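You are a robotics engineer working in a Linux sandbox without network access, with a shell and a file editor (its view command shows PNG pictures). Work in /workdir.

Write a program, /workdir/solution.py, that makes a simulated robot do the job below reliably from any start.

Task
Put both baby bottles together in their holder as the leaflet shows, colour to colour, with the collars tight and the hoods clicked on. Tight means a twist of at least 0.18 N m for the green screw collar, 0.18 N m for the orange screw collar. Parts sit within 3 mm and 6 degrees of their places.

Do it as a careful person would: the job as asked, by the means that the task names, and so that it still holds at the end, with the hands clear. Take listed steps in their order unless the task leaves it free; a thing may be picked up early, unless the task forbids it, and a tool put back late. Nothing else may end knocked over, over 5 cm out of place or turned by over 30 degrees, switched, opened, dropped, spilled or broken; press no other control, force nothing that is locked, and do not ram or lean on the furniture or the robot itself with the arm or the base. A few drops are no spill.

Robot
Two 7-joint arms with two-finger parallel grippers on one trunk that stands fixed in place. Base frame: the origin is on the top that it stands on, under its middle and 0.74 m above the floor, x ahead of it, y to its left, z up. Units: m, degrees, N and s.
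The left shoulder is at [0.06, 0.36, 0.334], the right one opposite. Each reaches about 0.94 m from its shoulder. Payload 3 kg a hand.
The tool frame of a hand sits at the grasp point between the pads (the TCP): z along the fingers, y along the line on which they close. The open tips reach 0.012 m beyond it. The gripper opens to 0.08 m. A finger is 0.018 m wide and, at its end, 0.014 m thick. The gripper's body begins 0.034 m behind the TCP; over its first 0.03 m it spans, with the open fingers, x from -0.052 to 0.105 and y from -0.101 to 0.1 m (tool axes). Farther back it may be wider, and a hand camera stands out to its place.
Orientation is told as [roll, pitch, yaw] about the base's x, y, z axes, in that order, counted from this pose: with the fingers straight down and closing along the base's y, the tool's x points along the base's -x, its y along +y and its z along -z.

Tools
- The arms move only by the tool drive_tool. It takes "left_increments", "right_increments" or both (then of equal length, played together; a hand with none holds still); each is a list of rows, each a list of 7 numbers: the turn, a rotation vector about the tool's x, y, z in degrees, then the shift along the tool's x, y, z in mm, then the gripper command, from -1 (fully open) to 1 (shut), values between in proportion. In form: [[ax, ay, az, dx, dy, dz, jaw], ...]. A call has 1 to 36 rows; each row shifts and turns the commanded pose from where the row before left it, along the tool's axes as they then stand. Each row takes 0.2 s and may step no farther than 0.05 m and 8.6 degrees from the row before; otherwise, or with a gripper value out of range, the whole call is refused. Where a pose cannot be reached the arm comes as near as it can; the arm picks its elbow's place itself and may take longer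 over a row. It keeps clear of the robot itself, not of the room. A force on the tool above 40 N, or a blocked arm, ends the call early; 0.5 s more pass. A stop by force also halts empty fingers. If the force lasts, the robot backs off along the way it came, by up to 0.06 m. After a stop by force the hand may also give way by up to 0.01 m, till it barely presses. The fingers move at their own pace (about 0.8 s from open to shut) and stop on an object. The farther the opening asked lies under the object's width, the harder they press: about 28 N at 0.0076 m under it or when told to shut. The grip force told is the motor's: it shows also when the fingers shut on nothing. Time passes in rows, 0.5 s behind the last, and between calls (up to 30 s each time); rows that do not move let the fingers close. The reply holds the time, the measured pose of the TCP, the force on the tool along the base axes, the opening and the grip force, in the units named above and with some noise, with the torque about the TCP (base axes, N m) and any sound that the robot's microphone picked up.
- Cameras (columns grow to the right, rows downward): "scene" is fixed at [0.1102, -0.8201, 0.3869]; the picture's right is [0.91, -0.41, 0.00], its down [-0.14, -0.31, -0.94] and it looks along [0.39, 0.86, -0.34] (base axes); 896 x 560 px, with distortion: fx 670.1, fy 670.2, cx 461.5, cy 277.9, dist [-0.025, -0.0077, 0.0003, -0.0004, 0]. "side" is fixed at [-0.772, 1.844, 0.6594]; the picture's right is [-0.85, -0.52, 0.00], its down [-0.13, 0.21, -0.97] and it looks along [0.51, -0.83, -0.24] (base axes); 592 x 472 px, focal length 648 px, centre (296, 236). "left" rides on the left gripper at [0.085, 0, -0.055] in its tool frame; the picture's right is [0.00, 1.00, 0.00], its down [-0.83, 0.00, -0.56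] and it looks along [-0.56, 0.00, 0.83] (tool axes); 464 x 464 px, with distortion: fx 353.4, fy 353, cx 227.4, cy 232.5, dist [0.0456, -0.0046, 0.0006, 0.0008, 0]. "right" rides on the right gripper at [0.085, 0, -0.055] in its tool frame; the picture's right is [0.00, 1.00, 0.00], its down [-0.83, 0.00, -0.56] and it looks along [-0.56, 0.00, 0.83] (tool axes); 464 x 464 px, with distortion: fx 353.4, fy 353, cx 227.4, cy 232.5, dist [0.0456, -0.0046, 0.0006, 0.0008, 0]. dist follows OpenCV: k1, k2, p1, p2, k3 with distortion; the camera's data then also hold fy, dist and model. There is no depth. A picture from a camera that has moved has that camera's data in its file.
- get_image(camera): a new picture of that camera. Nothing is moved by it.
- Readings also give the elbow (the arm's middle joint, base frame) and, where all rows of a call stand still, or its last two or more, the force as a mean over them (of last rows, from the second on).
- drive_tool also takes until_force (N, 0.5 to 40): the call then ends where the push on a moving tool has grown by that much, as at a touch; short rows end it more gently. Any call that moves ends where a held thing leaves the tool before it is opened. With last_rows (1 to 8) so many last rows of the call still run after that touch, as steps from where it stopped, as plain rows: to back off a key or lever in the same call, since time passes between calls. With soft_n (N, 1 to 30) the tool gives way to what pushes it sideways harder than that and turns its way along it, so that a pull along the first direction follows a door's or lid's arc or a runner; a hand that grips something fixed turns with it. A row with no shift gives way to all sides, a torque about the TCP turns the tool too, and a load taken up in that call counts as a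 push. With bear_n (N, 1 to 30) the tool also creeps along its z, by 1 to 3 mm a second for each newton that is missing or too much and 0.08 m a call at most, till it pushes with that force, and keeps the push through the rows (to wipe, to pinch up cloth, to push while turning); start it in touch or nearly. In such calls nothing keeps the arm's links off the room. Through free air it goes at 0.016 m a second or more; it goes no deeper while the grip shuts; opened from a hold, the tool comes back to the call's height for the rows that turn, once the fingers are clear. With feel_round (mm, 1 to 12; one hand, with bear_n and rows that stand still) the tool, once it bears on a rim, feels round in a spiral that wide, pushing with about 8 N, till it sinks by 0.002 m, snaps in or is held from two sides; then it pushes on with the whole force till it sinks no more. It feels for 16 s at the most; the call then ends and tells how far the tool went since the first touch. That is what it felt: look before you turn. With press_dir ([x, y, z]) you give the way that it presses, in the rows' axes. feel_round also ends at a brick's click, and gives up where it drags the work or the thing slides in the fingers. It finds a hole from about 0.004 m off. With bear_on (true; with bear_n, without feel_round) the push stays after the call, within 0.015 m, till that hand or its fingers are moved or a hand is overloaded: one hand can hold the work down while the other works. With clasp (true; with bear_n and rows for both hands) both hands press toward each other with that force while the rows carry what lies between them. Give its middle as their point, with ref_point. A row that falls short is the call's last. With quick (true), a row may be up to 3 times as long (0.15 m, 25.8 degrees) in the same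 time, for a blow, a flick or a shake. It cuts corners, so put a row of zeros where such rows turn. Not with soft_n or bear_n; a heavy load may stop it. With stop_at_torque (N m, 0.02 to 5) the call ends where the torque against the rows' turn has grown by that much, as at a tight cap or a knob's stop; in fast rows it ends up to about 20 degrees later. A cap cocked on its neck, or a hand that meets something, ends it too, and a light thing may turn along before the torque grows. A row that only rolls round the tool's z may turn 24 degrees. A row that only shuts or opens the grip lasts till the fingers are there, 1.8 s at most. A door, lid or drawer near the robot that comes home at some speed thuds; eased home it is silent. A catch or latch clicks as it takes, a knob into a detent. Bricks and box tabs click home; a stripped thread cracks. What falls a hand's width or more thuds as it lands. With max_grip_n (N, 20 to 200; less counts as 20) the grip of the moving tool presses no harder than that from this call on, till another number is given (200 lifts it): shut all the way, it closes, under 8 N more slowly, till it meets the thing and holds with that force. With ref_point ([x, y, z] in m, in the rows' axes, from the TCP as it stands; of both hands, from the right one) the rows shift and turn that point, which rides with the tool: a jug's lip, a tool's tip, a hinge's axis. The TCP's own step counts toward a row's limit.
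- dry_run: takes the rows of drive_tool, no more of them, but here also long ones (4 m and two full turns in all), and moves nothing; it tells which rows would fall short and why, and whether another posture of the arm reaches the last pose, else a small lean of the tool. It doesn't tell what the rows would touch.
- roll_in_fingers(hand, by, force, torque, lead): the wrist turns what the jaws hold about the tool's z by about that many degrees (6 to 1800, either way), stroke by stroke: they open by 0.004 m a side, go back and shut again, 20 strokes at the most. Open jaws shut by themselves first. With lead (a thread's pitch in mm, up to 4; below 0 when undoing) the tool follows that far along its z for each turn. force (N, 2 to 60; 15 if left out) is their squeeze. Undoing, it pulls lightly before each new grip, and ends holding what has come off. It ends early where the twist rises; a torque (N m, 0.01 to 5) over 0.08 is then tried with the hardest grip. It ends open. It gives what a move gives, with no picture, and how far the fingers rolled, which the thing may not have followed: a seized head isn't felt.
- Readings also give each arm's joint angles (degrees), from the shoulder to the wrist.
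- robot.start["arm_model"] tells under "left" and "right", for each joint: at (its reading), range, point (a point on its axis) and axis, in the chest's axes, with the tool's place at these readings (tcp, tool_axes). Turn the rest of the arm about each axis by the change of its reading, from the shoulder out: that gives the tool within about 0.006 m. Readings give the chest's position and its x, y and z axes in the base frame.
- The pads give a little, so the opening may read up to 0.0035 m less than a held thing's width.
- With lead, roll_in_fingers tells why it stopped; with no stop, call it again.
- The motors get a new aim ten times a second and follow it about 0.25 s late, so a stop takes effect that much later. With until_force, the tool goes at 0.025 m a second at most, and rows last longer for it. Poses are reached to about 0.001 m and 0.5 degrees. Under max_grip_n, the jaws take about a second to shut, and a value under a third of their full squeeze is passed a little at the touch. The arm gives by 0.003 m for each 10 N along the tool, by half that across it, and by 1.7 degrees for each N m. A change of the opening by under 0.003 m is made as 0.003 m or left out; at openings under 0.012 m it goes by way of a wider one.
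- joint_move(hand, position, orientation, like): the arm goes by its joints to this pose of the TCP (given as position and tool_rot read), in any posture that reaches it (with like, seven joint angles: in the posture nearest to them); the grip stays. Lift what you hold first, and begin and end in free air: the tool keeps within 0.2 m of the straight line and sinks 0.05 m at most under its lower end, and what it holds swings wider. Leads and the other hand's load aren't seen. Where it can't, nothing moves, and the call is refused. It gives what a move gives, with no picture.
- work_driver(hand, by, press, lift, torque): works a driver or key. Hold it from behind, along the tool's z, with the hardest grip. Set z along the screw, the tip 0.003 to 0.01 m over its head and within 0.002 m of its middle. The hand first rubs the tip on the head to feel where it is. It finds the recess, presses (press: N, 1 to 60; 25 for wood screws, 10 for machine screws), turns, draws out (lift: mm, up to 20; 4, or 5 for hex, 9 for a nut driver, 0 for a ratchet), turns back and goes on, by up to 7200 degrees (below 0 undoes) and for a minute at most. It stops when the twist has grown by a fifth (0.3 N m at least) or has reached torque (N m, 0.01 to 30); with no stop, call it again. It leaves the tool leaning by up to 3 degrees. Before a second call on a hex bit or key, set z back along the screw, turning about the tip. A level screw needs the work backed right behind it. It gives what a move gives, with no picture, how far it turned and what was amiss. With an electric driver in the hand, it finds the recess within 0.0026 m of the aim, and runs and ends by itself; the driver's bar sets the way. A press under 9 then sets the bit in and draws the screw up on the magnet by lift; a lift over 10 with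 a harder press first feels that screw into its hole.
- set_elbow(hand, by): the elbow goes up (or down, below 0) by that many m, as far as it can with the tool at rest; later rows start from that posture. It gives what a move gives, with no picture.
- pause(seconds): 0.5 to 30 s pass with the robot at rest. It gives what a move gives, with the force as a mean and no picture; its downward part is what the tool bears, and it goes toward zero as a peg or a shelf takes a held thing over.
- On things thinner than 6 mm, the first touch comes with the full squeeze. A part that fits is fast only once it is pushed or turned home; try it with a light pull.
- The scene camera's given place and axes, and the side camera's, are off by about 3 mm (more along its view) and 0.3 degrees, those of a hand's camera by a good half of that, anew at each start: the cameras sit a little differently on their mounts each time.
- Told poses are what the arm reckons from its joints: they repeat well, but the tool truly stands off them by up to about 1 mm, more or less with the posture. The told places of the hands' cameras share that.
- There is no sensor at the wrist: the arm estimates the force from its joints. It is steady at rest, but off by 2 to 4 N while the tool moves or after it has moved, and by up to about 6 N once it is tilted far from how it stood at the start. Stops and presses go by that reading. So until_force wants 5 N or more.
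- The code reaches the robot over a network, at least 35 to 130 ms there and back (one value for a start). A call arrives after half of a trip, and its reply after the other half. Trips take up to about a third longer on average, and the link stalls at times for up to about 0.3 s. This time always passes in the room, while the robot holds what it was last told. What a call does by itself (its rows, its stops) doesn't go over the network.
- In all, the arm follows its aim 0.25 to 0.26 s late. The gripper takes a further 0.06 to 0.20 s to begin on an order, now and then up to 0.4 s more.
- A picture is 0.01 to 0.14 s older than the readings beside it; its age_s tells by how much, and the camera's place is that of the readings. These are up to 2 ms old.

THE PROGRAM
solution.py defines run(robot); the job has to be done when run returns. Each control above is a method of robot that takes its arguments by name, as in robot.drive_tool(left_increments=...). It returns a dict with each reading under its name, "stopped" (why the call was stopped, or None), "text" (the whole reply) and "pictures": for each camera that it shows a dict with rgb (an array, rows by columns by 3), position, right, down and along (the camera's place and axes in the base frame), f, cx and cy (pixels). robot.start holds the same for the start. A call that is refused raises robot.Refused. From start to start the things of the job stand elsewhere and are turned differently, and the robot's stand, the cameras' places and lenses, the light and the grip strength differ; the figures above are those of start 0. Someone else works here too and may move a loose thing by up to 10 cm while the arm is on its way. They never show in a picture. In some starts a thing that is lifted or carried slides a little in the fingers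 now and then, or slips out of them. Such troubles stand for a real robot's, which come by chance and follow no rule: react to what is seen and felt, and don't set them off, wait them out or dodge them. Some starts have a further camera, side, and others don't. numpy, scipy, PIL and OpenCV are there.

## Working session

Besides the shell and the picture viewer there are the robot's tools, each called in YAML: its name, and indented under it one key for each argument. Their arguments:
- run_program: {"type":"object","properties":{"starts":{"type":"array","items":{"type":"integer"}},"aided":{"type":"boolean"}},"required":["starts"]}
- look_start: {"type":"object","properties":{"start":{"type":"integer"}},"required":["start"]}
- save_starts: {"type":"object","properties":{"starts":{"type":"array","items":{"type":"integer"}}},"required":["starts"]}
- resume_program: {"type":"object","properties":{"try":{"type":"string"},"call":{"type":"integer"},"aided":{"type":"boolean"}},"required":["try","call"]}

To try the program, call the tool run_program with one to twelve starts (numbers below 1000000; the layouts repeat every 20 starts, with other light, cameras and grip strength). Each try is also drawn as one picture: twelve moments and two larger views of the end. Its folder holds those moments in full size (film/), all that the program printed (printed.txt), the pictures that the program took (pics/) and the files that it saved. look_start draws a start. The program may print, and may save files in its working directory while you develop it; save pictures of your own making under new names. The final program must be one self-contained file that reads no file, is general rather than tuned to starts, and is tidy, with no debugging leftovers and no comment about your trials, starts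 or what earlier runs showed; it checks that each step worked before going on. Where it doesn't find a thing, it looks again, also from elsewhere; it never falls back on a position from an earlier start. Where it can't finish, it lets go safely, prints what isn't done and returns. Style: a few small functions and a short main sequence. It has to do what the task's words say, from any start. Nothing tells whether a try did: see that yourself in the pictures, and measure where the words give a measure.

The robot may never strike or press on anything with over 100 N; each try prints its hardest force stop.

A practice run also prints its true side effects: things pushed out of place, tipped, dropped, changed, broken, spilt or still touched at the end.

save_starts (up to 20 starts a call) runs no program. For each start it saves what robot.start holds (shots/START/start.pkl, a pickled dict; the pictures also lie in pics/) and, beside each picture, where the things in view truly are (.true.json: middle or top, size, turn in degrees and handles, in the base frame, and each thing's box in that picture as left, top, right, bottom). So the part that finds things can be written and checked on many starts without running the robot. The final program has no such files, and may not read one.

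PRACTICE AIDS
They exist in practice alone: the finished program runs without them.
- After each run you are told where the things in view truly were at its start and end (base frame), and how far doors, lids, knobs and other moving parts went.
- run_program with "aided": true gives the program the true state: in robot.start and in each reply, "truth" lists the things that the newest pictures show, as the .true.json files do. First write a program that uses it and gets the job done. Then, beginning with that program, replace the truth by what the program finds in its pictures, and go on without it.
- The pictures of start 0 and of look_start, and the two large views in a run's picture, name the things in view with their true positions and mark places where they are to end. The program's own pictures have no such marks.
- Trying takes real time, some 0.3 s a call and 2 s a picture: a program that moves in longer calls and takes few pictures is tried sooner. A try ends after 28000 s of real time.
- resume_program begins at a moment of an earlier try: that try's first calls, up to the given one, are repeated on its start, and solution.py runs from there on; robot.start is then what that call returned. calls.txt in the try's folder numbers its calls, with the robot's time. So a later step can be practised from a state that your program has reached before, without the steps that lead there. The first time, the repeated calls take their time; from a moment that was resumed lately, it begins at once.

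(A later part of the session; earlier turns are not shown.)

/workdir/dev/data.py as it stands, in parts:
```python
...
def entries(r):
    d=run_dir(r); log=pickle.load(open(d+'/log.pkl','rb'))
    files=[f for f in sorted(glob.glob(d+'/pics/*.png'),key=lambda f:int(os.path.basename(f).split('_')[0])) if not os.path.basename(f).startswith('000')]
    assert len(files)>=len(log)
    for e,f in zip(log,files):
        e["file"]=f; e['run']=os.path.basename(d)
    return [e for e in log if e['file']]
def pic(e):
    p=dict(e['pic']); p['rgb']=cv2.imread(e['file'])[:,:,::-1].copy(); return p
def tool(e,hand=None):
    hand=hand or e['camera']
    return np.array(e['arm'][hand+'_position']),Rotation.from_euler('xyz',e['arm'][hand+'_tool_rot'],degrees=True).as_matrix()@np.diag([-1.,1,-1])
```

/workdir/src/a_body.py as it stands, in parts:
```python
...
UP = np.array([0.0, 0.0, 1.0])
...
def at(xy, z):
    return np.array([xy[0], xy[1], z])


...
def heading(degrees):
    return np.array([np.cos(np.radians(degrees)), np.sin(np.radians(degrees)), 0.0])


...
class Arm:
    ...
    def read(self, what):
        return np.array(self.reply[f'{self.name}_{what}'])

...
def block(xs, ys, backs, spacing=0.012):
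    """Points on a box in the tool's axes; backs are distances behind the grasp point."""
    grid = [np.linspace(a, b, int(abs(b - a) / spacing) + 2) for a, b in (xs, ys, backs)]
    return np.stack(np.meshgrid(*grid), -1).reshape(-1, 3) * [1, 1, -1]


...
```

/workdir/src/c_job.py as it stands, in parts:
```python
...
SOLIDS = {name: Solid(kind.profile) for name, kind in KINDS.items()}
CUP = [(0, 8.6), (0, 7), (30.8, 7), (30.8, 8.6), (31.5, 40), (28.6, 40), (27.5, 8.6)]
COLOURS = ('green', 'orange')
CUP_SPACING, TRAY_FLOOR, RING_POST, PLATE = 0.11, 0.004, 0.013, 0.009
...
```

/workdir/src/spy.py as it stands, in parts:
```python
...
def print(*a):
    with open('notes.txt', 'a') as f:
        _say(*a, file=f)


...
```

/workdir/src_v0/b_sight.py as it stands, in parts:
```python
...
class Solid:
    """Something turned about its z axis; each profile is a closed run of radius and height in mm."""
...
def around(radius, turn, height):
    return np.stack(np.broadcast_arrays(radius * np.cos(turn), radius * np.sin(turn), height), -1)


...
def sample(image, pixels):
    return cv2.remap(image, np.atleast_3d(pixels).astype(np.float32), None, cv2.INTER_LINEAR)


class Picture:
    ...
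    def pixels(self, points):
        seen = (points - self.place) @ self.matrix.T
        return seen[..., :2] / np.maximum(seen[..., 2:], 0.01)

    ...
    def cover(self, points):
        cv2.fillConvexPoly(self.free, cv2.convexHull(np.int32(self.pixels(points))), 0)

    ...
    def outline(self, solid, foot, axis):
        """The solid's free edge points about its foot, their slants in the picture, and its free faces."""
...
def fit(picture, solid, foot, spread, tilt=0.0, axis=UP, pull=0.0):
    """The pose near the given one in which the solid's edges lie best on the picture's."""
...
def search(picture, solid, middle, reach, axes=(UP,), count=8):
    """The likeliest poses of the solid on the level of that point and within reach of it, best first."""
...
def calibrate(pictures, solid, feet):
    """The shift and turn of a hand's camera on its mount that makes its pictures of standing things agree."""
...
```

```bash
cd /workdir; grep -v stroke runs/025_start19/notes.txt | tail -n +38 | cut -c1-200; for s in 13 14 15 16 17 18; do grep -E "END|SLID|moved|!!|stop" runs/025_start$s/notes.txt | cut -c1-170 | sed "s/^/$s: /" | head -12; done
```

```text
253 t347 fetched ('orange', 'collar') w 0.0509 hang [-10.5  -0.   17.5] yaw 42 lean 30
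257 t353  load ('orange', 'collar') slid [ 0.9 -0.6 -0.3] tilt 0.4 score 0.62 err [-0.3 -0.8 -0.1]
257 t353  stack orange score 0.62 err [ 0.4 -0.2]
268 t366 seated ('orange', 'collar') dz 0.6 tilt 1.5 off 0.2 score 0.55 tint 1.00 err [ 0.8 -1.1  0.6] true tilt 0
270 t370 hold right 105
272 t374  stack green score 0.70 err [-0.8 -0.5]
278 t388  stack green score 0.55 err [ 1.9 -0.7]
325   SLID ('green', 'bottle') [-0.6  0.1 -1.7] tilt 5 z 0.0943
325   moved ('green', 'ring') [0.362, -0.002, 0.13] -> [0.364, 0.008, 0.131] tilt 5 hand at 0.014
325   moved ('green', 'teat') [0.362, -0.002, 0.151] -> [0.365, 0.01, 0.152] tilt 5 hand at 0.010
325   moved ('green', 'collar') [0.361, -0.002, 0.125] -> [0.364, 0.007, 0.126] tilt 5 hand at 0.018
326   moved ('green', 'tube') [0.364, 0.004, 0.09] -> [0.363, 0.0, 0.09] tilt 4 hand at 0.013
326   moved ('green', 'ring') [0.364, 0.008, 0.131] -> [0.363, 0.002, 0.131] tilt 4 hand at 0.023
326   moved ('green', 'teat') [0.365, 0.01, 0.152] -> [0.363, 0.003, 0.152] tilt 4 hand at 0.024
326   moved ('green', 'collar') [0.364, 0.007, 0.126] -> [0.362, 0.001, 0.126] tilt 4 hand at 0.025
329   moved ('green', 'ring') [0.363, 0.002, 0.131] -> [0.362, -0.004, 0.13] tilt 0 hand at 0.039
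329   moved ('green', 'teat') [0.363, 0.003, 0.152] -> [0.362, -0.004, 0.151] tilt 0 hand at 0.060
329   moved ('green', 'collar') [0.362, 0.001, 0.126] -> [0.361, -0.005, 0.125] tilt 0 hand at 0.034
334 t493 seated ('green', 'collar') dz -0.1 tilt 0.1 off 0.1 score 0.64 tint 0.90 err [ 0.8 -0.5 -0.6] true tilt 0
336 t496 hold left -105
338 t501  stack orange score 0.56 err [ 0.5 -0.6]
344 t515  stack orange score 0.60 err [-0.7  0. ]
402 t618 seated ('orange', 'collar') dz 0.3 tilt 0.5 off 0.1 score 0.56 tint 1.00 err [ 1.6 -0.5 -0.2] true tilt 0
412 t631 fetched ('green', 'hood') w 0.054 hang [-11.9   0.   20.1] yaw 63 lean 30
414   SLID ('green', 'hood') [-6.2 -0.9 10.8] tilt 0 z 0.2214
416 t638  load ('green', 'hood') slid [-0.  0. -0.] tilt 1.3 score 0.30 err [ 0.6 -0.7 12.6]
416 t638  stack green score 0.52 err [ 2.  -0.5]
423 t647   touch [ 0.363  -0.0056  0.1644] [ 1.  -0.3  2.2]
423 t647 !! Setback in lower ('lower', ('green', 'hood')) the part does not go down to its seat
427 t651  load ('green', 'hood') slid [-0.  0.  0.] tilt 0.7 score 0.26 err [ 0.7 -0.7 12.8]
427 t651  stack green score 0.54 err [ 0.8 -0.4]
433 t658   touch [ 0.3628 -0.0057  0.1641] [ 0.8 -0.4  2.1]
433 t658 !! Setback in lower ('lower', ('green', 'hood')) the part does not go down to its seat
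437 t662  load ('green', 'hood') slid [-0. -0. -0.] tilt 1.1 score 0.26 err [ 1.1 -0.6 12.4]
437 t662  stack green score 0.53 err [ 1.2 -0.4]
446   heard: snap
446 t672   touch [ 0.3637 -0.0045  0.1632] [1.4 0.  0.7]
446 t672 !! Setback in lower ('lower', ('green', 'hood')) the part does not go down to its seat
447   moved ('green', 'bottle') [0.363, -0.004, 0.068] -> [0.363, -0.003, 0.124] tilt 1 hand at 0.151
447   moved ('green', 'tube') [0.364, -0.003, 0.09] -> [0.364, -0.003, 0.146] tilt 1 hand at 0.129
447   moved ('green', 'ring') [0.364, -0.003, 0.131] -> [0.363, -0.003, 0.187] tilt 1 hand at 0.088
447   moved ('green', 'teat') [0.363, -0.004, 0.152] -> [0.363, -0.004, 0.208] tilt 1 hand at 0.067
447   moved ('green', 'collar') [0.363, -0.004, 0.126] -> [0.363, -0.004, 0.182] tilt 1 hand at 0.093
449   moved ('green', 'bottle') [0.363, -0.003, 0.124] -> [0.401, -0.049, 0.128] tilt 1 hand at 0.116
449   moved ('green', 'tube') [0.364, -0.003, 0.145] -> [0.401, -0.048, 0.15] tilt 1 hand at 0.099
449   moved ('green', 'ring') [0.363, -0.003, 0.186] -> [0.401, -0.049, 0.191] tilt 1 hand at 0.071
449   moved ('green', 'teat') [0.363, -0.004, 0.208] -> [0.401, -0.049, 0.212] tilt 1 hand at 0.061
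449   moved ('green', 'collar') [0.362, -0.004, 0.181] -> [0.4, -0.049, 0.186] tilt 1 hand at 0.074
450 t676  load ('green', 'hood') slid [ 0. -0. -0.] tilt 2.4 score 0.32 err [ 1.  -1.3 11.6]
450 t676  stack green score 0.30 err [-33.4  32. ]
451   moved ('green', 'bottle') [0.401, -0.049, 0.128] -> [0.366, -0.016, 0.129] tilt 1 hand at 0.108
451   moved ('green', 'tube') [0.401, -0.048, 0.15] -> [0.367, -0.016, 0.151] tilt 1 hand at 0.088
451   moved ('green', 'ring') [0.401, -0.049, 0.191] -> [0.366, -0.016, 0.192] tilt 1 hand at 0.058
451   moved ('green', 'teat') [0.401, -0.049, 0.212] -> [0.366, -0.016, 0.213] tilt 1 hand at 0.049
451   moved ('green', 'collar') [0.4, -0.049, 0.186] -> [0.366, -0.017, 0.187] tilt 1 hand at 0.060
452   moved ('green', 'bottle') [0.366, -0.016, 0.129] -> [0.365, -0.016, 0.107] tilt 0 hand at 0.074
452   moved ('green', 'tube') [0.367, -0.016, 0.151] -> [0.366, -0.016, 0.129] tilt 0 hand at 0.052
452   moved ('green', 'ring') [0.366, -0.016, 0.192] -> [0.366, -0.016, 0.17] tilt 0 hand at 0.011
452   moved ('green', 'teat') [0.366, -0.016, 0.213] -> [0.366, -0.017, 0.191] tilt 0 hand at 0.011
452   moved ('green', 'collar') [0.366, -0.017, 0.187] -> [0.365, -0.017, 0.165] tilt 0 hand at 0.016
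455   moved ('green', 'bottle') [0.367, -0.016, 0.108] -> [0.366, -0.016, 0.096] tilt 1 hand at 0.084
455   moved ('green', 'tube') [0.367, -0.015, 0.129] -> [0.367, -0.015, 0.118] tilt 1 hand at 0.063
455   moved ('green', 'ring') [0.367, -0.016, 0.17] -> [0.367, -0.016, 0.159] tilt 1 hand at 0.022
455   moved ('green', 'teat') [0.367, -0.016, 0.192] -> [0.367, -0.016, 0.18] tilt 1 hand at 0.001
455   moved ('green', 'collar') [0.366, -0.016, 0.165] -> [0.366, -0.016, 0.154] tilt 1 hand at 0.027
455 t682   touch [ 0.3668 -0.0172  0.1915] [ 1.9 -0.1  1.9]
456 t683   touch [ 0.3671 -0.0175  0.1915] [1.8 0.  1.9]
456 t683 !! Setback in lower ('lower', ('green', 'hood')) the part does not go down to its seat
457   moved ('green', 'bottle') [0.366, -0.016, 0.096] -> [0.366, -0.015, 0.123] tilt 1 hand at 0.122
457   moved ('green', 'tube') [0.367, -0.015, 0.118] -> [0.367, -0.015, 0.144] tilt 1 hand at 0.100
457   moved ('green', 'ring') [0.367, -0.016, 0.159] -> [0.367, -0.015, 0.185] tilt 1 hand at 0.059
457   moved ('green', 'teat') [0.367, -0.017, 0.18] -> [0.367, -0.016, 0.207] tilt 1 hand at 0.038
457   moved ('green', 'collar') [0.366, -0.016, 0.154] -> [0.366, -0.016, 0.18] tilt 1 hand at 0.064
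459   moved ('green', 'bottle') [0.366, -0.015, 0.123] -> [0.402, -0.06, 0.129] tilt 1 hand at 0.118
459   moved ('green', 'tube') [0.367, -0.015, 0.145] -> [0.403, -0.06, 0.151] tilt 1 hand at 0.099
459   moved ('green', 'ring') [0.367, -0.015, 0.186] -> [0.403, -0.061, 0.191] tilt 1 hand at 0.071
459   moved ('green', 'teat') [0.367, -0.016, 0.207] -> [0.403, -0.062, 0.213] tilt 1 hand at 0.062
459   moved ('green', 'collar') [0.366, -0.016, 0.181] -> [0.402, -0.061, 0.187] tilt 1 hand at 0.074
459   SLID ('green', 'hood') [ 0.2  0.8 -1.4] tilt 1 z 0.2241
460 t686  load ('green', 'hood') slid [-0. -0.  0.] tilt 3.8 score 0.37 err [ 0.8 -0.8 10.9]
460 t686  stack green score 0.31 err [-33.1  43.7]
461   moved ('green', 'bottle') [0.402, -0.06, 0.129] -> [0.367, -0.015, 0.13] tilt 1 hand at 0.110
461   moved ('green', 'tube') [0.403, -0.06, 0.151] -> [0.368, -0.015, 0.151] tilt 1 hand at 0.092
461   moved ('green', 'ring') [0.403, -0.061, 0.191] -> [0.369, -0.016, 0.192] tilt 1 hand at 0.065
461   moved ('green', 'teat') [0.403, -0.062, 0.213] -> [0.369, -0.016, 0.213] tilt 1 hand at 0.057
461   moved ('green', 'collar') [0.402, -0.061, 0.187] -> [0.368, -0.016, 0.187] tilt 1 hand at 0.067
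462   moved ('green', 'bottle') [0.367, -0.015, 0.13] -> [0.367, -0.015, 0.107] tilt 1 hand at 0.072
462   moved ('green', 'tube') [0.368, -0.015, 0.151] -> [0.368, -0.015, 0.128] tilt 1 hand at 0.051
462   moved ('green', 'ring') [0.369, -0.016, 0.192] -> [0.368, -0.016, 0.169] tilt 1 hand at 0.010
462   moved ('green', 'teat') [0.369, -0.016, 0.213] -> [0.369, -0.016, 0.191] tilt 1 hand at 0.011
462   moved ('green', 'collar') [0.368, -0.016, 0.187] -> [0.368, -0.016, 0.164] tilt 1 hand at 0.015
464   moved ('green', 'bottle') [0.367, -0.015, 0.107] -> [0.367, -0.015, 0.097] tilt 2 hand at 0.085
464   moved ('green', 'tube') [0.368, -0.015, 0.129] -> [0.368, -0.015, 0.118] tilt 2 hand at 0.063
464   moved ('green', 'ring') [0.368, -0.016, 0.17] -> [0.369, -0.016, 0.159] tilt 2 hand at 0.022
464   moved ('green', 'teat') [0.368, -0.016, 0.191] -> [0.369, -0.016, 0.18] tilt 2 hand at 0.002
464   moved ('green', 'collar') [0.368, -0.016, 0.165] -> [0.368, -0.016, 0.154] tilt 2 hand at 0.027
464 t691   touch [ 0.3692 -0.0171  0.1919] [ 1.  -0.4  2.5]
465 t692   touch [ 0.3694 -0.0172  0.1915] [ 1.4 -0.8  0.5]
465 t692 !! Setback in lower ('lower', ('green', 'hood')) the part does not go down to its seat
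466   moved ('green', 'bottle') [0.366, -0.014, 0.097] -> [0.366, -0.014, 0.124] tilt 2 hand at 0.121
466   moved ('green', 'tube') [0.368, -0.015, 0.119] -> [0.367, -0.014, 0.146] tilt 2 hand at 0.099
466   moved ('green', 'ring') [0.369, -0.016, 0.16] -> [0.368, -0.015, 0.187] tilt 2 hand at 0.058
466   moved ('green', 'teat') [0.369, -0.016, 0.181] -> [0.369, -0.016, 0.208] tilt 2 hand at 0.037
466   moved ('green', 'collar') [0.368, -0.016, 0.155] -> [0.367, -0.016, 0.182] tilt 2 hand at 0.063
468   moved ('green', 'bottle') [0.366, -0.014, 0.124] -> [0.404, -0.06, 0.13] tilt 2 hand at 0.118
468   moved ('green', 'tube') [0.368, -0.015, 0.146] -> [0.405, -0.06, 0.152] tilt 2 hand at 0.099
468   moved ('green', 'ring') [0.368, -0.016, 0.187] -> [0.406, -0.061, 0.193] tilt 2 hand at 0.071
468   moved ('green', 'teat') [0.369, -0.016, 0.208] -> [0.406, -0.062, 0.214] tilt 2 hand at 0.062
468   moved ('green', 'collar') [0.367, -0.016, 0.182] -> [0.405, -0.061, 0.188] tilt 2 hand at 0.074
469 t696  load ('green', 'hood') slid [ 0. -0.  0.] tilt 2.8 score 0.38 err [ 0.8 -0.8 10.1]
469 t696  stack green score 0.31 err [-33.6  45. ]
470   moved ('green', 'bottle') [0.404, -0.06, 0.13] -> [0.368, -0.013, 0.13] tilt 2 hand at 0.109
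470   moved ('green', 'tube') [0.405, -0.06, 0.152] -> [0.369, -0.013, 0.152] tilt 2 hand at 0.091
470   moved ('green', 'ring') [0.406, -0.061, 0.193] -> [0.37, -0.014, 0.193] tilt 2 hand at 0.065
470   moved ('green', 'teat') [0.406, -0.062, 0.214] -> [0.371, -0.015, 0.214] tilt 2 hand at 0.059
470   moved ('green', 'collar') [0.405, -0.061, 0.188] -> [0.369, -0.014, 0.188] tilt 2 hand at 0.067
471   moved ('green', 'bottle') [0.368, -0.013, 0.13] -> [0.369, -0.013, 0.109] tilt 2 hand at 0.073
471   moved ('green', 'tube') [0.369, -0.013, 0.152] -> [0.37, -0.013, 0.131] tilt 2 hand at 0.051
471   moved ('green', 'ring') [0.37, -0.014, 0.193] -> [0.371, -0.014, 0.172] tilt 2 hand at 0.010
471   moved ('green', 'teat') [0.371, -0.015, 0.214] -> [0.371, -0.015, 0.193] tilt 2 hand at 0.011
471   moved ('green', 'collar') [0.369, -0.014, 0.188] -> [0.37, -0.014, 0.167] tilt 2 hand at 0.015
473   moved ('green', 'bottle') [0.368, -0.013, 0.108] -> [0.368, -0.011, 0.096] tilt 3 hand at 0.082
473   moved ('green', 'tube') [0.369, -0.013, 0.13] -> [0.37, -0.012, 0.118] tilt 3 hand at 0.060
473   moved ('green', 'ring') [0.37, -0.014, 0.171] -> [0.371, -0.013, 0.159] tilt 3 hand at 0.019
473   moved ('green', 'teat') [0.371, -0.015, 0.192] -> [0.371, -0.014, 0.18] tilt 3 hand at 0.002
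473   moved ('green', 'collar') [0.37, -0.014, 0.166] -> [0.37, -0.014, 0.154] tilt 3 hand at 0.024
473 t701   touch [ 0.3715 -0.0153  0.1902] [ 1.2 -0.8  0.8]
474   moved ('green', 'bottle') [0.368, -0.011, 0.096] -> [0.364, -0.009, 0.069] tilt 6 hand at 0.067
474   moved ('green', 'tube') [0.37, -0.012, 0.118] -> [0.367, -0.01, 0.091] tilt 6 hand at 0.045
474   moved ('green', 'ring') [0.371, -0.013, 0.159] -> [0.37, -0.013, 0.131] tilt 6 hand at 0.005
474   moved ('green', 'teat') [0.371, -0.014, 0.18] -> [0.371, -0.015, 0.152] tilt 6 hand at 0.018
474   moved ('green', 'collar') [0.37, -0.014, 0.154] -> [0.368, -0.013, 0.126] tilt 6 hand at 0.009
474   SLID ('green', 'hood') [ 0.5 -0.8 -0.4] tilt 6 z 0.1625
474 t703   touch [ 0.3709 -0.0164  0.1625] [ 1.8 -0.7  2.8]
474 t703 !! Setback in lower ('lower', ('green', 'hood')) the part does not go down to its seat
475   moved ('green', 'bottle') [0.364, -0.009, 0.069] -> [0.364, -0.009, 0.125] tilt 6 hand at 0.150
475   moved ('green', 'tube') [0.367, -0.01, 0.091] -> [0.366, -0.01, 0.146] tilt 6 hand at 0.127
475   moved ('green', 'ring') [0.37, -0.013, 0.131] -> [0.369, -0.013, 0.187] tilt 6 hand at 0.087
475   moved ('green', 'teat') [0.371, -0.015, 0.152] -> [0.37, -0.015, 0.208] tilt 6 hand at 0.066
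475   moved ('green', 'collar') [0.368, -0.013, 0.126] -> [0.368, -0.014, 0.182] tilt 6 hand at 0.092
477   moved ('green', 'bottle') [0.364, -0.009, 0.125] -> [0.401, -0.054, 0.131] tilt 6 hand at 0.120
477   moved ('green', 'tube') [0.366, -0.011, 0.146] -> [0.404, -0.055, 0.152] tilt 6 hand at 0.102
477   moved ('green', 'ring') [0.369, -0.013, 0.187] -> [0.407, -0.058, 0.193] tilt 6 hand at 0.072
477   moved ('green', 'teat') [0.37, -0.015, 0.208] -> [0.408, -0.06, 0.214] tilt 6 hand at 0.062
477   moved ('green', 'collar') [0.368, -0.014, 0.182] -> [0.406, -0.058, 0.188] tilt 6 hand at 0.075
478 t706  load ('green', 'hood') slid [ 0.  0. -0.] tilt 1.3 score 0.35 err [ 1.7 -1.3 10. ]
480   moved ('green', 'bottle') [0.401, -0.054, 0.131] -> [0.379, -0.016, 0.236] tilt 6 hand at 0.203
480   moved ('green', 'tube') [0.404, -0.055, 0.152] -> [0.381, -0.015, 0.258] tilt 6 hand at 0.183
480   moved ('green', 'ring') [0.407, -0.058, 0.193] -> [0.385, -0.015, 0.299] tilt 6 hand at 0.144
480   moved ('green', 'teat') [0.408, -0.06, 0.214] -> [0.387, -0.015, 0.32] tilt 6 hand at 0.125
480   moved ('green', 'collar') [0.406, -0.058, 0.188] -> [0.385, -0.016, 0.294] tilt 6 hand at 0.149
483   moved ('green', 'bottle') [0.379, -0.016, 0.236] -> [0.259, -0.016, 0.236] tilt 6 hand at 0.145
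483   moved ('green', 'tube') [0.381, -0.015, 0.258] -> [0.262, -0.015, 0.257] tilt 6 hand at 0.133
483   moved ('green', 'ring') [0.385, -0.015, 0.299] -> [0.266, -0.015, 0.298] tilt 6 hand at 0.120
483   moved ('green', 'teat') [0.388, -0.015, 0.32] -> [0.268, -0.015, 0.319] tilt 6 hand at 0.120
483   moved ('green', 'collar') [0.385, -0.016, 0.294] -> [0.265, -0.016, 0.293] tilt 6 hand at 0.122
486   moved ('green', 'bottle') [0.259, -0.016, 0.236] -> [0.379, 0.104, 0.235] tilt 6 hand at 0.200
486   moved ('orange', 'tube') [0.393, 0.103, 0.089] -> [0.381, 0.105, 0.257] tilt 6 hand at 0.240
486   moved ('orange', 'ring') [0.393, 0.103, 0.13] -> [0.385, 0.106, 0.298] tilt 6 hand at 0.199
486   moved ('orange', 'teat') [0.393, 0.103, 0.151] -> [0.387, 0.105, 0.319] tilt 6 hand at 0.178
486   moved ('orange', 'tube') [0.381, 0.105, 0.257] -> [0.393, 0.103, 0.089] tilt 0 hand at 0.072
486   moved ('orange', 'ring') [0.385, 0.106, 0.298] -> [0.393, 0.103, 0.13] tilt 0 hand at 0.031
486   moved ('orange', 'teat') [0.387, 0.105, 0.319] -> [0.393, 0.103, 0.151] tilt 0 hand at 0.010
486   moved ('green', 'collar') [0.265, -0.016, 0.293] -> [0.384, 0.105, 0.293] tilt 6 hand at 0.176
487   moved ('orange', 'tube') [0.393, 0.103, 0.089] -> [0.381, 0.105, 0.257] tilt 6 hand at 0.240
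487   moved ('orange', 'ring') [0.393, 0.103, 0.13] -> [0.385, 0.105, 0.298] tilt 6 hand at 0.199
487   moved ('orange', 'teat') [0.393, 0.103, 0.151] -> [0.387, 0.105, 0.319] tilt 6 hand at 0.178
487   moved ('orange', 'tube') [0.381, 0.105, 0.257] -> [0.393, 0.103, 0.089] tilt 0 hand at 0.072
487   moved ('orange', 'ring') [0.385, 0.105, 0.298] -> [0.393, 0.103, 0.13] tilt 0 hand at 0.031
487   moved ('orange', 'teat') [0.387, 0.105, 0.319] -> [0.393, 0.103, 0.151] tilt 0 hand at 0.010
488   moved ('orange', 'tube') [0.393, 0.103, 0.089] -> [0.381, 0.105, 0.257] tilt 6 hand at 0.240
488   moved ('orange', 'ring') [0.393, 0.103, 0.13] -> [0.385, 0.105, 0.298] tilt 6 hand at 0.199
488   moved ('orange', 'teat') [0.393, 0.103, 0.151] -> [0.387, 0.105, 0.319] tilt 6 hand at 0.178
488   moved ('orange', 'tube') [0.381, 0.105, 0.257] -> [0.393, 0.103, 0.089] tilt 0 hand at 0.072
488   moved ('orange', 'ring') [0.385, 0.105, 0.298] -> [0.393, 0.103, 0.13] tilt 0 hand at 0.031
488   moved ('orange', 'teat') [0.387, 0.105, 0.319] -> [0.393, 0.103, 0.151] tilt 0 hand at 0.010
489   moved ('green', 'bottle') [0.379, 0.104, 0.235] -> [0.379, -0.137, 0.236] tilt 6 hand at 0.258
489   moved ('green', 'tube') [0.262, -0.015, 0.257] -> [0.382, -0.136, 0.257] tilt 6 hand at 0.190
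489   moved ('green', 'ring') [0.266, -0.015, 0.298] -> [0.386, -0.136, 0.298] tilt 6 hand at 0.175
489   moved ('green', 'teat') [0.268, -0.015, 0.319] -> [0.388, -0.136, 0.319] tilt 6 hand at 0.172
489   moved ('green', 'collar') [0.384, 0.104, 0.293] -> [0.385, -0.137, 0.293] tilt 6 hand at 0.243
492   moved ('green', 'bottle') [0.379, -0.137, 0.236] -> [0.499, -0.017, 0.236] tilt 6 hand at 0.200
492   moved ('green', 'tube') [0.381, -0.136, 0.258] -> [0.501, -0.015, 0.258] tilt 6 hand at 0.189
492   moved ('green', 'ring') [0.385, -0.136, 0.299] -> [0.505, -0.015, 0.298] tilt 6 hand at 0.174
492   moved ('green', 'teat') [0.388, -0.136, 0.32] -> [0.507, -0.015, 0.319] tilt 6 hand at 0.170
492   moved ('green', 'collar') [0.385, -0.137, 0.294] -> [0.504, -0.016, 0.293] tilt 6 hand at 0.176
493 t737 !! Trouble in find_stacks ('find_stacks', None) the holder is not to be seen
494   stop: stopped in row 17 (left hand): the force on the tool passed its limit at 49 N (the reading
494   moved ('green', 'bottle') [0.499, -0.017, 0.236] -> [0.302, 0.453, 0.064] tilt 5 hand at 0.488
494   moved ('orange', 'tube') [0.393, 0.103, 0.089] -> [0.301, 0.455, 0.085] tilt 5 hand at 0.373
494   moved ('orange', 'ring') [0.393, 0.103, 0.13] -> [0.302, 0.459, 0.126] tilt 5 hand at 0.370
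494   moved ('orange', 'teat') [0.393, 0.103, 0.151] -> [0.303, 0.461, 0.147] tilt 5 hand at 0.370
494   moved ('green', 'tube') [0.501, -0.015, 0.258] -> [0.393, 0.103, 0.089] tilt 0 hand at 0.488
494   moved ('green', 'ring') [0.505, -0.015, 0.298] -> [0.393, 0.103, 0.13] tilt 0 hand at 0.487
494   moved ('green', 'teat') [0.507, -0.016, 0.319] -> [0.393, 0.103, 0.151] tilt 0 hand at 0.487
494   moved ('green', 'collar') [0.504, -0.016, 0.293] -> [0.303, 0.458, 0.121] tilt 5 hand at 0.486
494   SLID ('green', 'hood') [  9.8   0.5 -13.6] tilt 5 z 0.1408
Stopped: the holder is not to be seen. Not done: put on green hood; put on orange hood; click green hood; click orange hood
END green [('bottle', 461, -3.0, 5), ('tube', 111, 0.0, 0), ('ring', 111, 0.3, 0), ('teat', 111, 0.0, 0), ('collar', 466, -3.5, 5), ('hood', 467, -3.8, 5)]
END orange [('bottle', 1, 0.0, 0), ('tube', 365, -4.0, 5), ('ring', 368, -3.8, 5), ('teat', 369, -4.0, 5), ('collar', 1, 0.5, 0), ('hood', 458, -122.8, 0)]
13: END green [('bottle', 1, 0.0, 0), ('tube', 0, 0.0, 0), ('ring', 0, 0.3, 0), ('teat', 0, 0.0, 0), ('collar', 1, 0.5, 0), ('hood', 1, 0.2, 0)]
13: END orange [('bottle', 1, 0.0, 0), ('tube', 1, 0.0, 0), ('ring', 3, 0.3, 0), ('teat', 1, 0.0, 0), ('collar', 1, 0.5, 0), ('hood', 1, 0.2, 0)]
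14: 196   moved ('orange', 'teat') [0.248, -0.2, 0.023] -> [0.316, -0.268, 0.023] tilt 0 hand at 0.065
14: 197 t275 !! Setback in fetch ('fetch', ('orange', 'teat')) the part was not where it had been
14: 238   SLID ('green', 'collar') [ 0.8 -1.4  0.3] tilt 0 z 0.1634
14: 317   moved ('green', 'ring') [0.366, 0.071, 0.13] -> [0.363, 0.068, 0.13] tilt 2 hand at 0.011
14: 317   moved ('green', 'teat') [0.366, 0.071, 0.151] -> [0.363, 0.068, 0.151] tilt 2 hand at 0.010
14: 318   moved ('green', 'ring') [0.363, 0.068, 0.13] -> [0.366, 0.071, 0.13] tilt 1 hand at 0.014
14: 318   moved ('green', 'teat') [0.363, 0.068, 0.151] -> [0.366, 0.071, 0.151] tilt 1 hand at 0.013
14: END green [('bottle', 2, 0.0, 0), ('tube', 2, 0.0, 0), ('ring', 2, 0.3, 0), ('teat', 3, 0.0, 0), ('collar', 2, 0.5, 0), ('hood', 2, 0.2, 0)]
14: END orange [('bottle', 1, 0.0, 0), ('tube', 1, 0.0, 0), ('ring', 1, 0.3, 0), ('teat', 1, 0.0, 0), ('collar', 1, 0.5, 0), ('hood', 1, 0.2, 0)]
15: 313   moved ('green', 'ring') [0.373, -0.015, 0.13] -> [0.374, -0.011, 0.13] tilt 2 hand at 0.012
15: 313   moved ('green', 'teat') [0.373, -0.015, 0.151] -> [0.374, -0.011, 0.152] tilt 2 hand at 0.010
15: 313   moved ('green', 'collar') [0.373, -0.015, 0.125] -> [0.374, -0.011, 0.125] tilt 2 hand at 0.016
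15: 373   SLID ('orange', 'bottle') [-0.2  0.5 -0.1] tilt 3 z 0.0936
15: 373   moved ('orange', 'ring') [0.407, 0.092, 0.13] -> [0.404, 0.087, 0.131] tilt 3 hand at 0.012
15: 373   moved ('orange', 'teat') [0.408, 0.091, 0.151] -> [0.404, 0.086, 0.152] tilt 3 hand at 0.010
15: 373   moved ('orange', 'collar') [0.408, 0.092, 0.125] -> [0.405, 0.087, 0.126] tilt 3 hand at 0.017
15: 379   moved ('orange', 'teat') [0.407, 0.089, 0.151] -> [0.41, 0.092, 0.151] tilt 0 hand at 0.058
15: 387   moved ('green', 'hood') [0.359, 0.464, 0.029] -> [0.329, 0.403, 0.029] tilt 0 hand at 0.068
15: 388   moved ('green', 'hood') [0.329, 0.403, 0.029] -> [0.32, 0.384, 0.029] tilt 0 hand at 0.096
15: 391 t634 !! Setback in fetch ('fetch', ('green', 'hood')) the part was not where it had been
15: END green [('bottle', 1, 0.0, 0), ('tube', 1, 0.0, 0), ('ring', 1, 0.3, 0), ('teat', 1, 0.0, 0), ('collar', 1, 0.5, 0), ('hood', 1, 0.2, 0)]
16: 331   moved ('green', 'teat') [0.26, 0.042, 0.151] -> [0.259, 0.038, 0.151] tilt 0 hand at 0.059
16: END green [('bottle', 1, 0.0, 0), ('tube', 1, 0.0, 0), ('ring', 1, 0.3, 0), ('teat', 1, 0.0, 0), ('collar', 1, 0.5, 0), ('hood', 1, 0.2, 0)]
16: END orange [('bottle', 2, 0.0, 0), ('tube', 3, 0.0, 0), ('ring', 2, 0.3, 0), ('teat', 2, 0.0, 0), ('collar', 2, 0.5, 0), ('hood', 2, 0.2, 0)]
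17: 260   SLID ('orange', 'collar') [-1.4 -0.3  0.9] tilt 1 z 0.1419
17: 413   SLID ('orange', 'hood') [-0.3  1.7  0.2] tilt 1 z 0.224
17: END green [('bottle', 2, 0.0, 0), ('tube', 2, 0.0, 0), ('ring', 1, 0.3, 0), ('teat', 1, 0.0, 0), ('collar', 2, 0.5, 0), ('hood', 2, 0.2, 0)]
17: END orange [('bottle', 1, 0.0, 0), ('tube', 2, 0.0, 0), ('ring', 1, 0.3, 0), ('teat', 2, 0.0, 0), ('collar', 1, 0.5, 0), ('hood', 1, 0.2, 0)]
18: 235   moved ('green', 'ring') [0.273, 0.055, 0.13] -> [0.272, 0.059, 0.13] tilt 0 hand at 0.011
18: 391   SLID ('green', 'hood') [1.2 0.9 0.7] tilt 1 z 0.2262
18: 422   SLID ('orange', 'hood') [0.1 1.5 0.7] tilt 0 z 0.1729
18: END green [('bottle', 0, 0.0, 0), ('tube', 1, 0.0, 0), ('ring', 1, 0.3, 0), ('teat', 1, 0.0, 0), ('collar', 0, 0.5, 0), ('hood', 0, 0.2, 0)]
18: END orange [('bottle', 2, 0.0, 0), ('tube', 2, 0.0, 0), ('ring', 3, 0.3, 0), ('teat', 2, 0.0, 0), ('collar', 2, 0.5, 0), ('hood', 2, 0.2, 0)]
```

```bash
cd /workdir; python3 - <<'E'
import re,glob
for f in sorted(glob.glob('runs/025_*/notes.txt')):
    groups=[[]]
    for l in open(f):
        if ' hold ' in l: groups.append([])
        m=re.search(r'stroke w (\S+) T (\S+) H (\S+) F \[(.*?)\] d \[(.*?)\] (\S+) (\S+) (\S+)',l)
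        if m: groups[-1].append(m.groups())
    for g in groups[1:]:
        out=[]
        for a,b in zip(g[-5:-1],g[-4:]):
            out.append('%s/%s/%d°/t%s'%(b[1],b[2],(float(a[6])-float(b[6])+20)%360-20,b[7]))
        print(f[9:16],len(g),' '.join(out))
E
grep -h " load " runs/025_*/notes.txt | awk '{print $5}' | sort | uniq -c; grep -h " load " runs/025_start1[3-8]/notes.txt | python3 -c "
import sys,re,collections,numpy as np
d=collections.defaultdict(list)
for l in sys.stdin:
    m=re.search(r\"'(\w+)'\) slid \[(.*?)\] tilt (\S+) score (\S+) err \[(.*?)\]\",l); d[m[1]].append([float(m[4]),float(m[3]),*map(float,m[5].split())])
for k,v in d.items(): v=np.array(v); print(k,'score',np.sort(v[:,0]),'err sd',v[:,2:].std(0).round(1),'max',np.abs(v[:,2:]).max(0))
"
```

```text
start13 15 0.12/-0.18/67°/t0 0.02/0.25/61°/t0 0.01/-0.12/60°/t0 0.60/0.80/56°/t0
start13 18 0.21/0.21/60°/t0 0.21/0.24/14°/t0 0.40/0.37/0°/t0 0.34/0.46/3°/t0
start14 16 -0.03/0.12/60°/t0 -0.09/-0.01/61°/t0 0.45/0.29/57°/t0 0.36/0.62/21°/t2
start14 17 0.01/0.01/59°/t0 0.23/0.19/57°/t0 0.25/0.20/19°/t0 0.42/0.27/0°/t0
start15 17 0.04/-0.02/60°/t0 0.05/0.07/61°/t0 0.36/0.34/23°/t2 0.58/0.72/20°/t0
start15 17 -0.01/0.16/60°/t1 0.02/0.08/61°/t1 0.33/0.29/30°/t3 0.29/0.44/3°/t2
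start16 23 0.36/0.20/1°/t1 0.45/0.29/1°/t2 0.42/0.13/0°/t1 0.33/0.24/0°/t2
start16 18 -0.12/-0.06/60°/t0 0.10/0.20/15°/t0 0.28/0.40/1°/t0 0.33/0.31/1°/t0
start17 15 0.12/0.06/68°/t0 -0.05/0.01/62°/t0 0.07/0.04/61°/t0 0.54/0.64/55°/t0
start17 16 -0.05/-0.05/61°/t0 0.00/-0.09/60°/t0 0.28/0.31/59°/t0 0.50/0.68/14°/t0
start18 17 -0.07/-0.08/60°/t0 0.05/0.18/60°/t0 0.16/0.40/16°/t0 0.40/0.56/4°/t0
start18 16 -0.03/-0.03/60°/t1 -0.08/0.01/60°/t1 -0.04/0.03/61°/t1 0.44/0.42/34°/t0
start19 21 0.12/0.13/0°/t0 0.27/0.33/2°/t0 0.14/-0.05/0°/t0 0.47/0.68/10°/t5
start19 21 0.22/0.14/0°/t0 0.23/0.03/2°/t0 0.27/0.46/0°/t1 0.48/0.57/13°/t0
     14 'bottle')
     14 'collar')
     19 'hood')
     14 'ring')
     14 'teat')
     14 'tube')
bottle score [0.34 0.4  0.43 0.43 0.45 0.46 0.47 0.5  0.54 0.55 0.58 0.61] err sd [1.  1.2 0.9] max [2.6 2.1 1.9]
tube score [0.47 0.48 0.51 0.52 0.55 0.55 0.57 0.57 0.57 0.6  0.61 0.63] err sd [0.9 0.4 0.9] max [1.6 1.  2. ]
ring score [0.42 0.49 0.49 0.54 0.55 0.55 0.56 0.59 0.6  0.61 0.62 0.63] err sd [0.8 0.6 0.5] max [1.4 1.3 1. ]
teat score [0.14 0.2  0.2  0.2  0.21 0.22 0.23 0.23 0.24 0.25 0.26 0.29] err sd [0.8 0.7 0.4] max [1.8 1.5 0.7]
collar score [0.49 0.55 0.56 0.57 0.57 0.6  0.61 0.62 0.62 0.63 0.63 0.63] err sd [0.8 1.  0.6] max [1.8 1.8 1.7]
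hood score [0.37 0.48 0.49 0.5  0.52 0.54 0.57 0.57 0.58 0.6  0.63 0.65] err sd [0.8 0.7 0.6] max [1.7 1.6 1.5]
```

```bash
cd /workdir; cat dev/data.py dev/show.py; sed -n 1,60p dev/lab.py; ls runs/025_start19/pics | head -5; ls runs/025_start19/pics | wc -l
```

```text
import pickle,glob,sys,cv2,numpy as np,os
sys.path.insert(0,'/workdir/src')
from scipy.spatial.transform import Rotation
def run_dir(r): return sorted(glob.glob(f'/workdir/runs/{r}*'))[-1]
def entries(r):
    d=run_dir(r); log=pickle.load(open(d+'/log.pkl','rb'))
    files=[f for f in sorted(glob.glob(d+'/pics/*.png'),key=lambda f:int(os.path.basename(f).split('_')[0])) if not os.path.basename(f).startswith('000')]
    assert len(files)>=len(log)
    for e,f in zip(log,files):
        e["file"]=f; e['run']=os.path.basename(d)
    return [e for e in log if e['file']]
def pic(e):
    p=dict(e['pic']); p['rgb']=cv2.imread(e['file'])[:,:,::-1].copy(); return p
def tool(e,hand=None):
    hand=hand or e['camera']
    return np.array(e['arm'][hand+'_position']),Rotation.from_euler('xyz',e['arm'][hand+'_tool_rot'],degrees=True).as_matrix()@np.diag([-1.,1,-1])
from data import *
def montage(ims,cols,sc=1,path='/tmp/m.png'):
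    ims=[cv2.resize(i,None,fx=sc,fy=sc,interpolation=cv2.INTER_AREA if sc<1 else cv2.INTER_CUBIC) for i in ims]
    h=max(i.shape[0] for i in ims); w=max(i.shape[1] for i in ims)
    ims=[cv2.copyMakeBorder(i,0,h-i.shape[0],0,w-i.shape[1],0) for i in ims]
    while len(ims)%cols: ims.append(np.zeros_like(ims[0]))
    cv2.imwrite(path,np.vstack([np.hstack(ims[k:k+cols]) for k in range(0,len(ims),cols)]))
def flip(im,text=''):
    im=im[::-1,::-1].copy(); cv2.putText(im,text,(3,20),0,0.7,(0,0,255),2); return im
from show import *
import time
exec(open('/workdir/src/a_body.py').read()+open('/workdir/src/b_sight.py').read())
PROFILES={
 'bottle':[(0,0),(24.5,0),(26,1.5),(26,88),(19,102.5),(19,116),(16.8,116),(16.8,102),(21,86),(21,3),(0,3)],
 'tube':[(0,0),(3.8,0),(3.8,68.5),(15.7,82.5),(15.7,88.5),(19,88.5),(19,90.5),(7,90.5),(7,102.5),(5.2,104),(0,104)],
 'ring':[(8.3,0),(19,0),(19,4.5),(8.3,4.5)],
 'teat':[(0,0),(19,0),(19,2),(13.5,2),(13.8,9),(12.8,16),(9.2,22),(5.5,28),(5.5,34),(3.4,37),(0,38)],
 'collar':[(21,0),(26,0),(26,15),(23.5,15),(22,25),(14.2,25),(14.2,23),(21,22)],
 'hood':[(0,0),(27,0),(27,23.5),(24,37),(15.7,48.6),(0,48.6)],
 'cup':[(0,8.6),(0,7),(30.8,7),(30.8,8.6),(31.5,40),(28.6,40),(27.5,8.6)],
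}
HEIGHT={k:max(h for r,h in p)/1000 for k,p in PROFILES.items()}
SOLIDS={k:Solid(p) for k,p in PROFILES.items()}
def tfoot(e,part):
    t=e['truth'][part]; return at(t['centre'],t['centre'][2]-HEIGHT[part[1]]/2)
def tcup(e,colour):
    h=e['truth']['holder']; return at(np.array(h['centre'])+heading(h['yaw'])*(0.055 if colour=='orange' else -0.055),0)
def fingers(P,e):
    p,A=tool(e); half=e['arm'][e['camera']+'_width']/2
    for s in (1,-1):
        P.cover(p+(np.vstack([block((-0.01,0.01),(half-0.001,half+0.016),(-0.013,0.0),1),block((-0.012,0.012),(half-0.001,half+0.03),(0.01,0.034),1)])*[1,s,1])@A.T)
def draw(P,solid,s,sc=1,im=None,col=(255,0,255)):
    if im is None:
        im=np.clip(P.rgb*(0.8+0.2*P.free[...,None]),0,255).astype(np.uint8)[:,:,::-1].copy(); im=cv2.resize(im,None,fx=sc,fy=sc,interpolation=cv2.INTER_CUBIC)
    pts=P.outline(solid,s.foot,s.axis)[0]
    for u in (P.pixels(s.foot+pts)+0.5)*sc-0.5: cv2.circle(im,tuple(np.int32(u*16)),12,col,-1,cv2.LINE_AA,4)
    return im
RUNS=[os.path.basename(d) for d in sorted(glob.glob('/workdir/runs/022*'))]
SEATS = {'bottle': 0.009, 'tube': 0.037, 'ring': 0.1275, 'teat': 0.132, 'collar': 0.112, 'hood': 0.1275}
GRASP={'bottle':0.086,'tube':0.1045,'ring':0.0095,'teat':0.018,'collar':0.021,'hood':0.024}
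ORDER=list(SEATS)
def stack(n,shown=None,tight=True):
    pr=[PROFILES['cup']]+[np.array(PROFILES[k])+[0,1000*SEATS[k]+(7 if k=='collar' and not tight else 0)] for k in ORDER[:n]]
    return Solid(*pr,shown=shown)
M=pickle.load(open('/workdir/dev/mounts.pkl','rb')); W=pickle.load(open('/workdir/dev/whites.pkl','rb'))
def load(e):
    P=Picture(pic(e),M[e['run'],e['camera']],W[e['run'],e['camera']]); fingers(P,e); return P
000_left.json
000_left.png
000_right.json
000_right.png
000_scene.json
172
```

```bash
cd /workdir; cat > dev/lab2.py <<'E'
from show import *
import time,re
exec(open('/workdir/src/a_body.py').read()+open('/workdir/src/b_sight.py').read()+open('/workdir/src/c_job.py').read())
def tfoot(e,part):
    t=e['truth'][part]; return at(t['centre'],t['centre'][2]-SOLIDS[part[1]].length/2)
def tcup(e,colour):
    h=e['truth']['holder']; return at(np.array(h['centre'])+heading(h['yaw'])*(0.055 if colour=='orange' else -0.055),0)
def fingers(P,e):
    p,A=tool(e); half=e['arm'][e['camera']+'_width']/2; P.tool=p
    for s in (1,-1):
        P.cover(p+(np.vstack([block((-0.01,0.01),(half-0.001,half+0.016),(-0.013,0.0),1),block((-0.012,0.012),(half-0.001,half+0.03),(0.01,0.034),1)])*[1,s,1])@A.T)
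_M={}
def mount_of(e):
    if 'mount' in e: return e['mount'],e['white']
    key=e['run'],e['camera']; f='/tmp/mount_%s_%s.pkl'%key
    if key not in _M:
        if not os.path.exists(f):
            es=[x for x in entries(e['run']) if x['camera']==e['camera']][:4]
            Ps=[Picture(pic(x)) for x in es]
            for P,x in zip(Ps,es): fingers(P,x)
            cups=[tcup(es[0],c) for c in COLOURS]
            plate=np.vstack([cup+around(0.04,np.arange(24)*np.pi/12,PLATE) for cup in cups]); col=sample(Ps[0].rgb,Ps[0].pixels(plate)[None])[0]
            w=np.median(col[col.min(axis=1)>=np.median(col.min(axis=1))],axis=0)
            pickle.dump((calibrate(Ps,Solid(CUP),cups)[0],w/w.mean()),open(f,'wb'))
        _M[key]=pickle.load(open(f,'rb'))
    return _M[key]
def load(e):
    P=Picture(pic(e),*mount_of(e)); fingers(P,e); return P
def draw(P,solid,s,sc=1,im=None,col=(255,0,255)):
    if im is None:
        im=np.clip(P.rgb*(0.8+0.2*P.free[...,None]),0,255).astype(np.uint8)[:,:,::-1].copy(); im=cv2.resize(im,None,fx=sc,fy=sc,interpolation=cv2.INTER_CUBIC)
    pts=P.outline(solid,s.foot,s.axis)[0]
    for u in (P.pixels(s.foot+pts)+0.5)*sc-0.5: cv2.circle(im,tuple(np.int32(u*16)),12,col,-1,cv2.LINE_AA,4)
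    return im
def runs(n): return [os.path.basename(d) for d in sorted(glob.glob('/workdir/runs/%s*'%n))]
E
cat > dev/slide1.py <<'E'
from lab2 import *
res={}
for r in runs('025'):
    for e in entries(r):
        if e['label'] and e['label'][0]=='carry' and e['call']<440:
            part=e['label'][1]; name=part[1]; P=load(e); t=tfoot(e,part)
            play=0.0003 if name=='bottle' else 0.0008
            row=[]
            for dz in (-0.016,-0.012,-0.008,-0.004,0,0.004,0.008,0.012,0.016):
                s=fit(P,SOLIDS[name],t+UP*dz+[0.0005,0,0],(play,play,0.002),tilt=play*2500*(name!='bottle'),pull=0.006)
                row.append((s.score,(s.foot-t)[2]*1000))
            good=max([a for a,b in row if abs(b)<3] or [0]); bad=max([(a,b) for a,b in row if abs(b)>=3])
            res.setdefault(name,[]).append('%.2f/%.2f@%d'%(good,*bad))
for k,v in res.items(): print(k,' '.join(v))
E
cd dev; time python3 slide1.py
```

```text
bottle 0.00/0.40@4 0.52/0.53@3 0.56/0.47@14 0.00/0.36@4 0.48/0.47@3 0.61/0.54@7 0.55/0.53@7 0.43/0.41@3 0.00/0.41@3 0.49/0.44@17 0.31/0.34@3 0.45/0.35@14 0.00/0.47@3 0.53/0.55@3
tube 0.59/0.54@7 0.55/0.50@-5 0.61/0.54@-3 0.52/0.51@6 0.56/0.55@7 0.53/0.49@6 0.57/0.53@8 0.55/0.53@7 0.57/0.54@6 0.47/0.38@6 0.63/0.52@-7 0.58/0.47@13 0.51/0.48@6 0.58/0.45@-6
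ring 0.55/0.28@20 0.49/0.18@5 0.49/0.26@-5 0.43/0.16@6 0.59/0.17@11 0.61/0.13@6 0.63/0.13@12 0.59/0.05@15 0.56/0.10@11 0.62/0.16@-13 0.56/0.23@-6 0.60/0.20@21 0.53/0.16@9 0.67/0.14@6
teat 0.20/0.21@-13 0.24/0.21@4 0.31/0.31@-14 0.19/0.21@-6 0.14/0.14@-9 0.20/0.25@-9 0.23/0.23@-3 0.20/0.24@-4 0.28/0.25@-4 0.23/0.28@-9 0.18/0.31@-15 0.21/0.23@-5 0.28/0.29@-18 0.21/0.24@-9
collar 0.58/0.25@14 0.62/0.28@15 0.56/0.39@-3 0.55/0.34@-4 0.62/0.26@14 0.61/0.25@12 0.63/0.27@-11 0.62/0.24@-11 0.60/0.26@-13 0.63/0.46@3 0.55/0.19@14 0.49/0.34@-4 0.60/0.26@13 0.63/0.32@15
hood 0.52/0.35@-9 0.54/0.38@-6 0.45/0.36@-8 0.51/0.34@-7 0.56/0.47@-3 0.61/0.40@-7 0.57/0.45@-3 0.65/0.49@-3 0.50/0.38@-3 0.57/0.38@-7 0.51/0.40@-6 0.66/0.47@-4 0.49/0.36@-5 0.50/0.36@-4 0.52/0.35@-4
real	0m30.854s
user	0m30.972s
sys	0m0.774s
```

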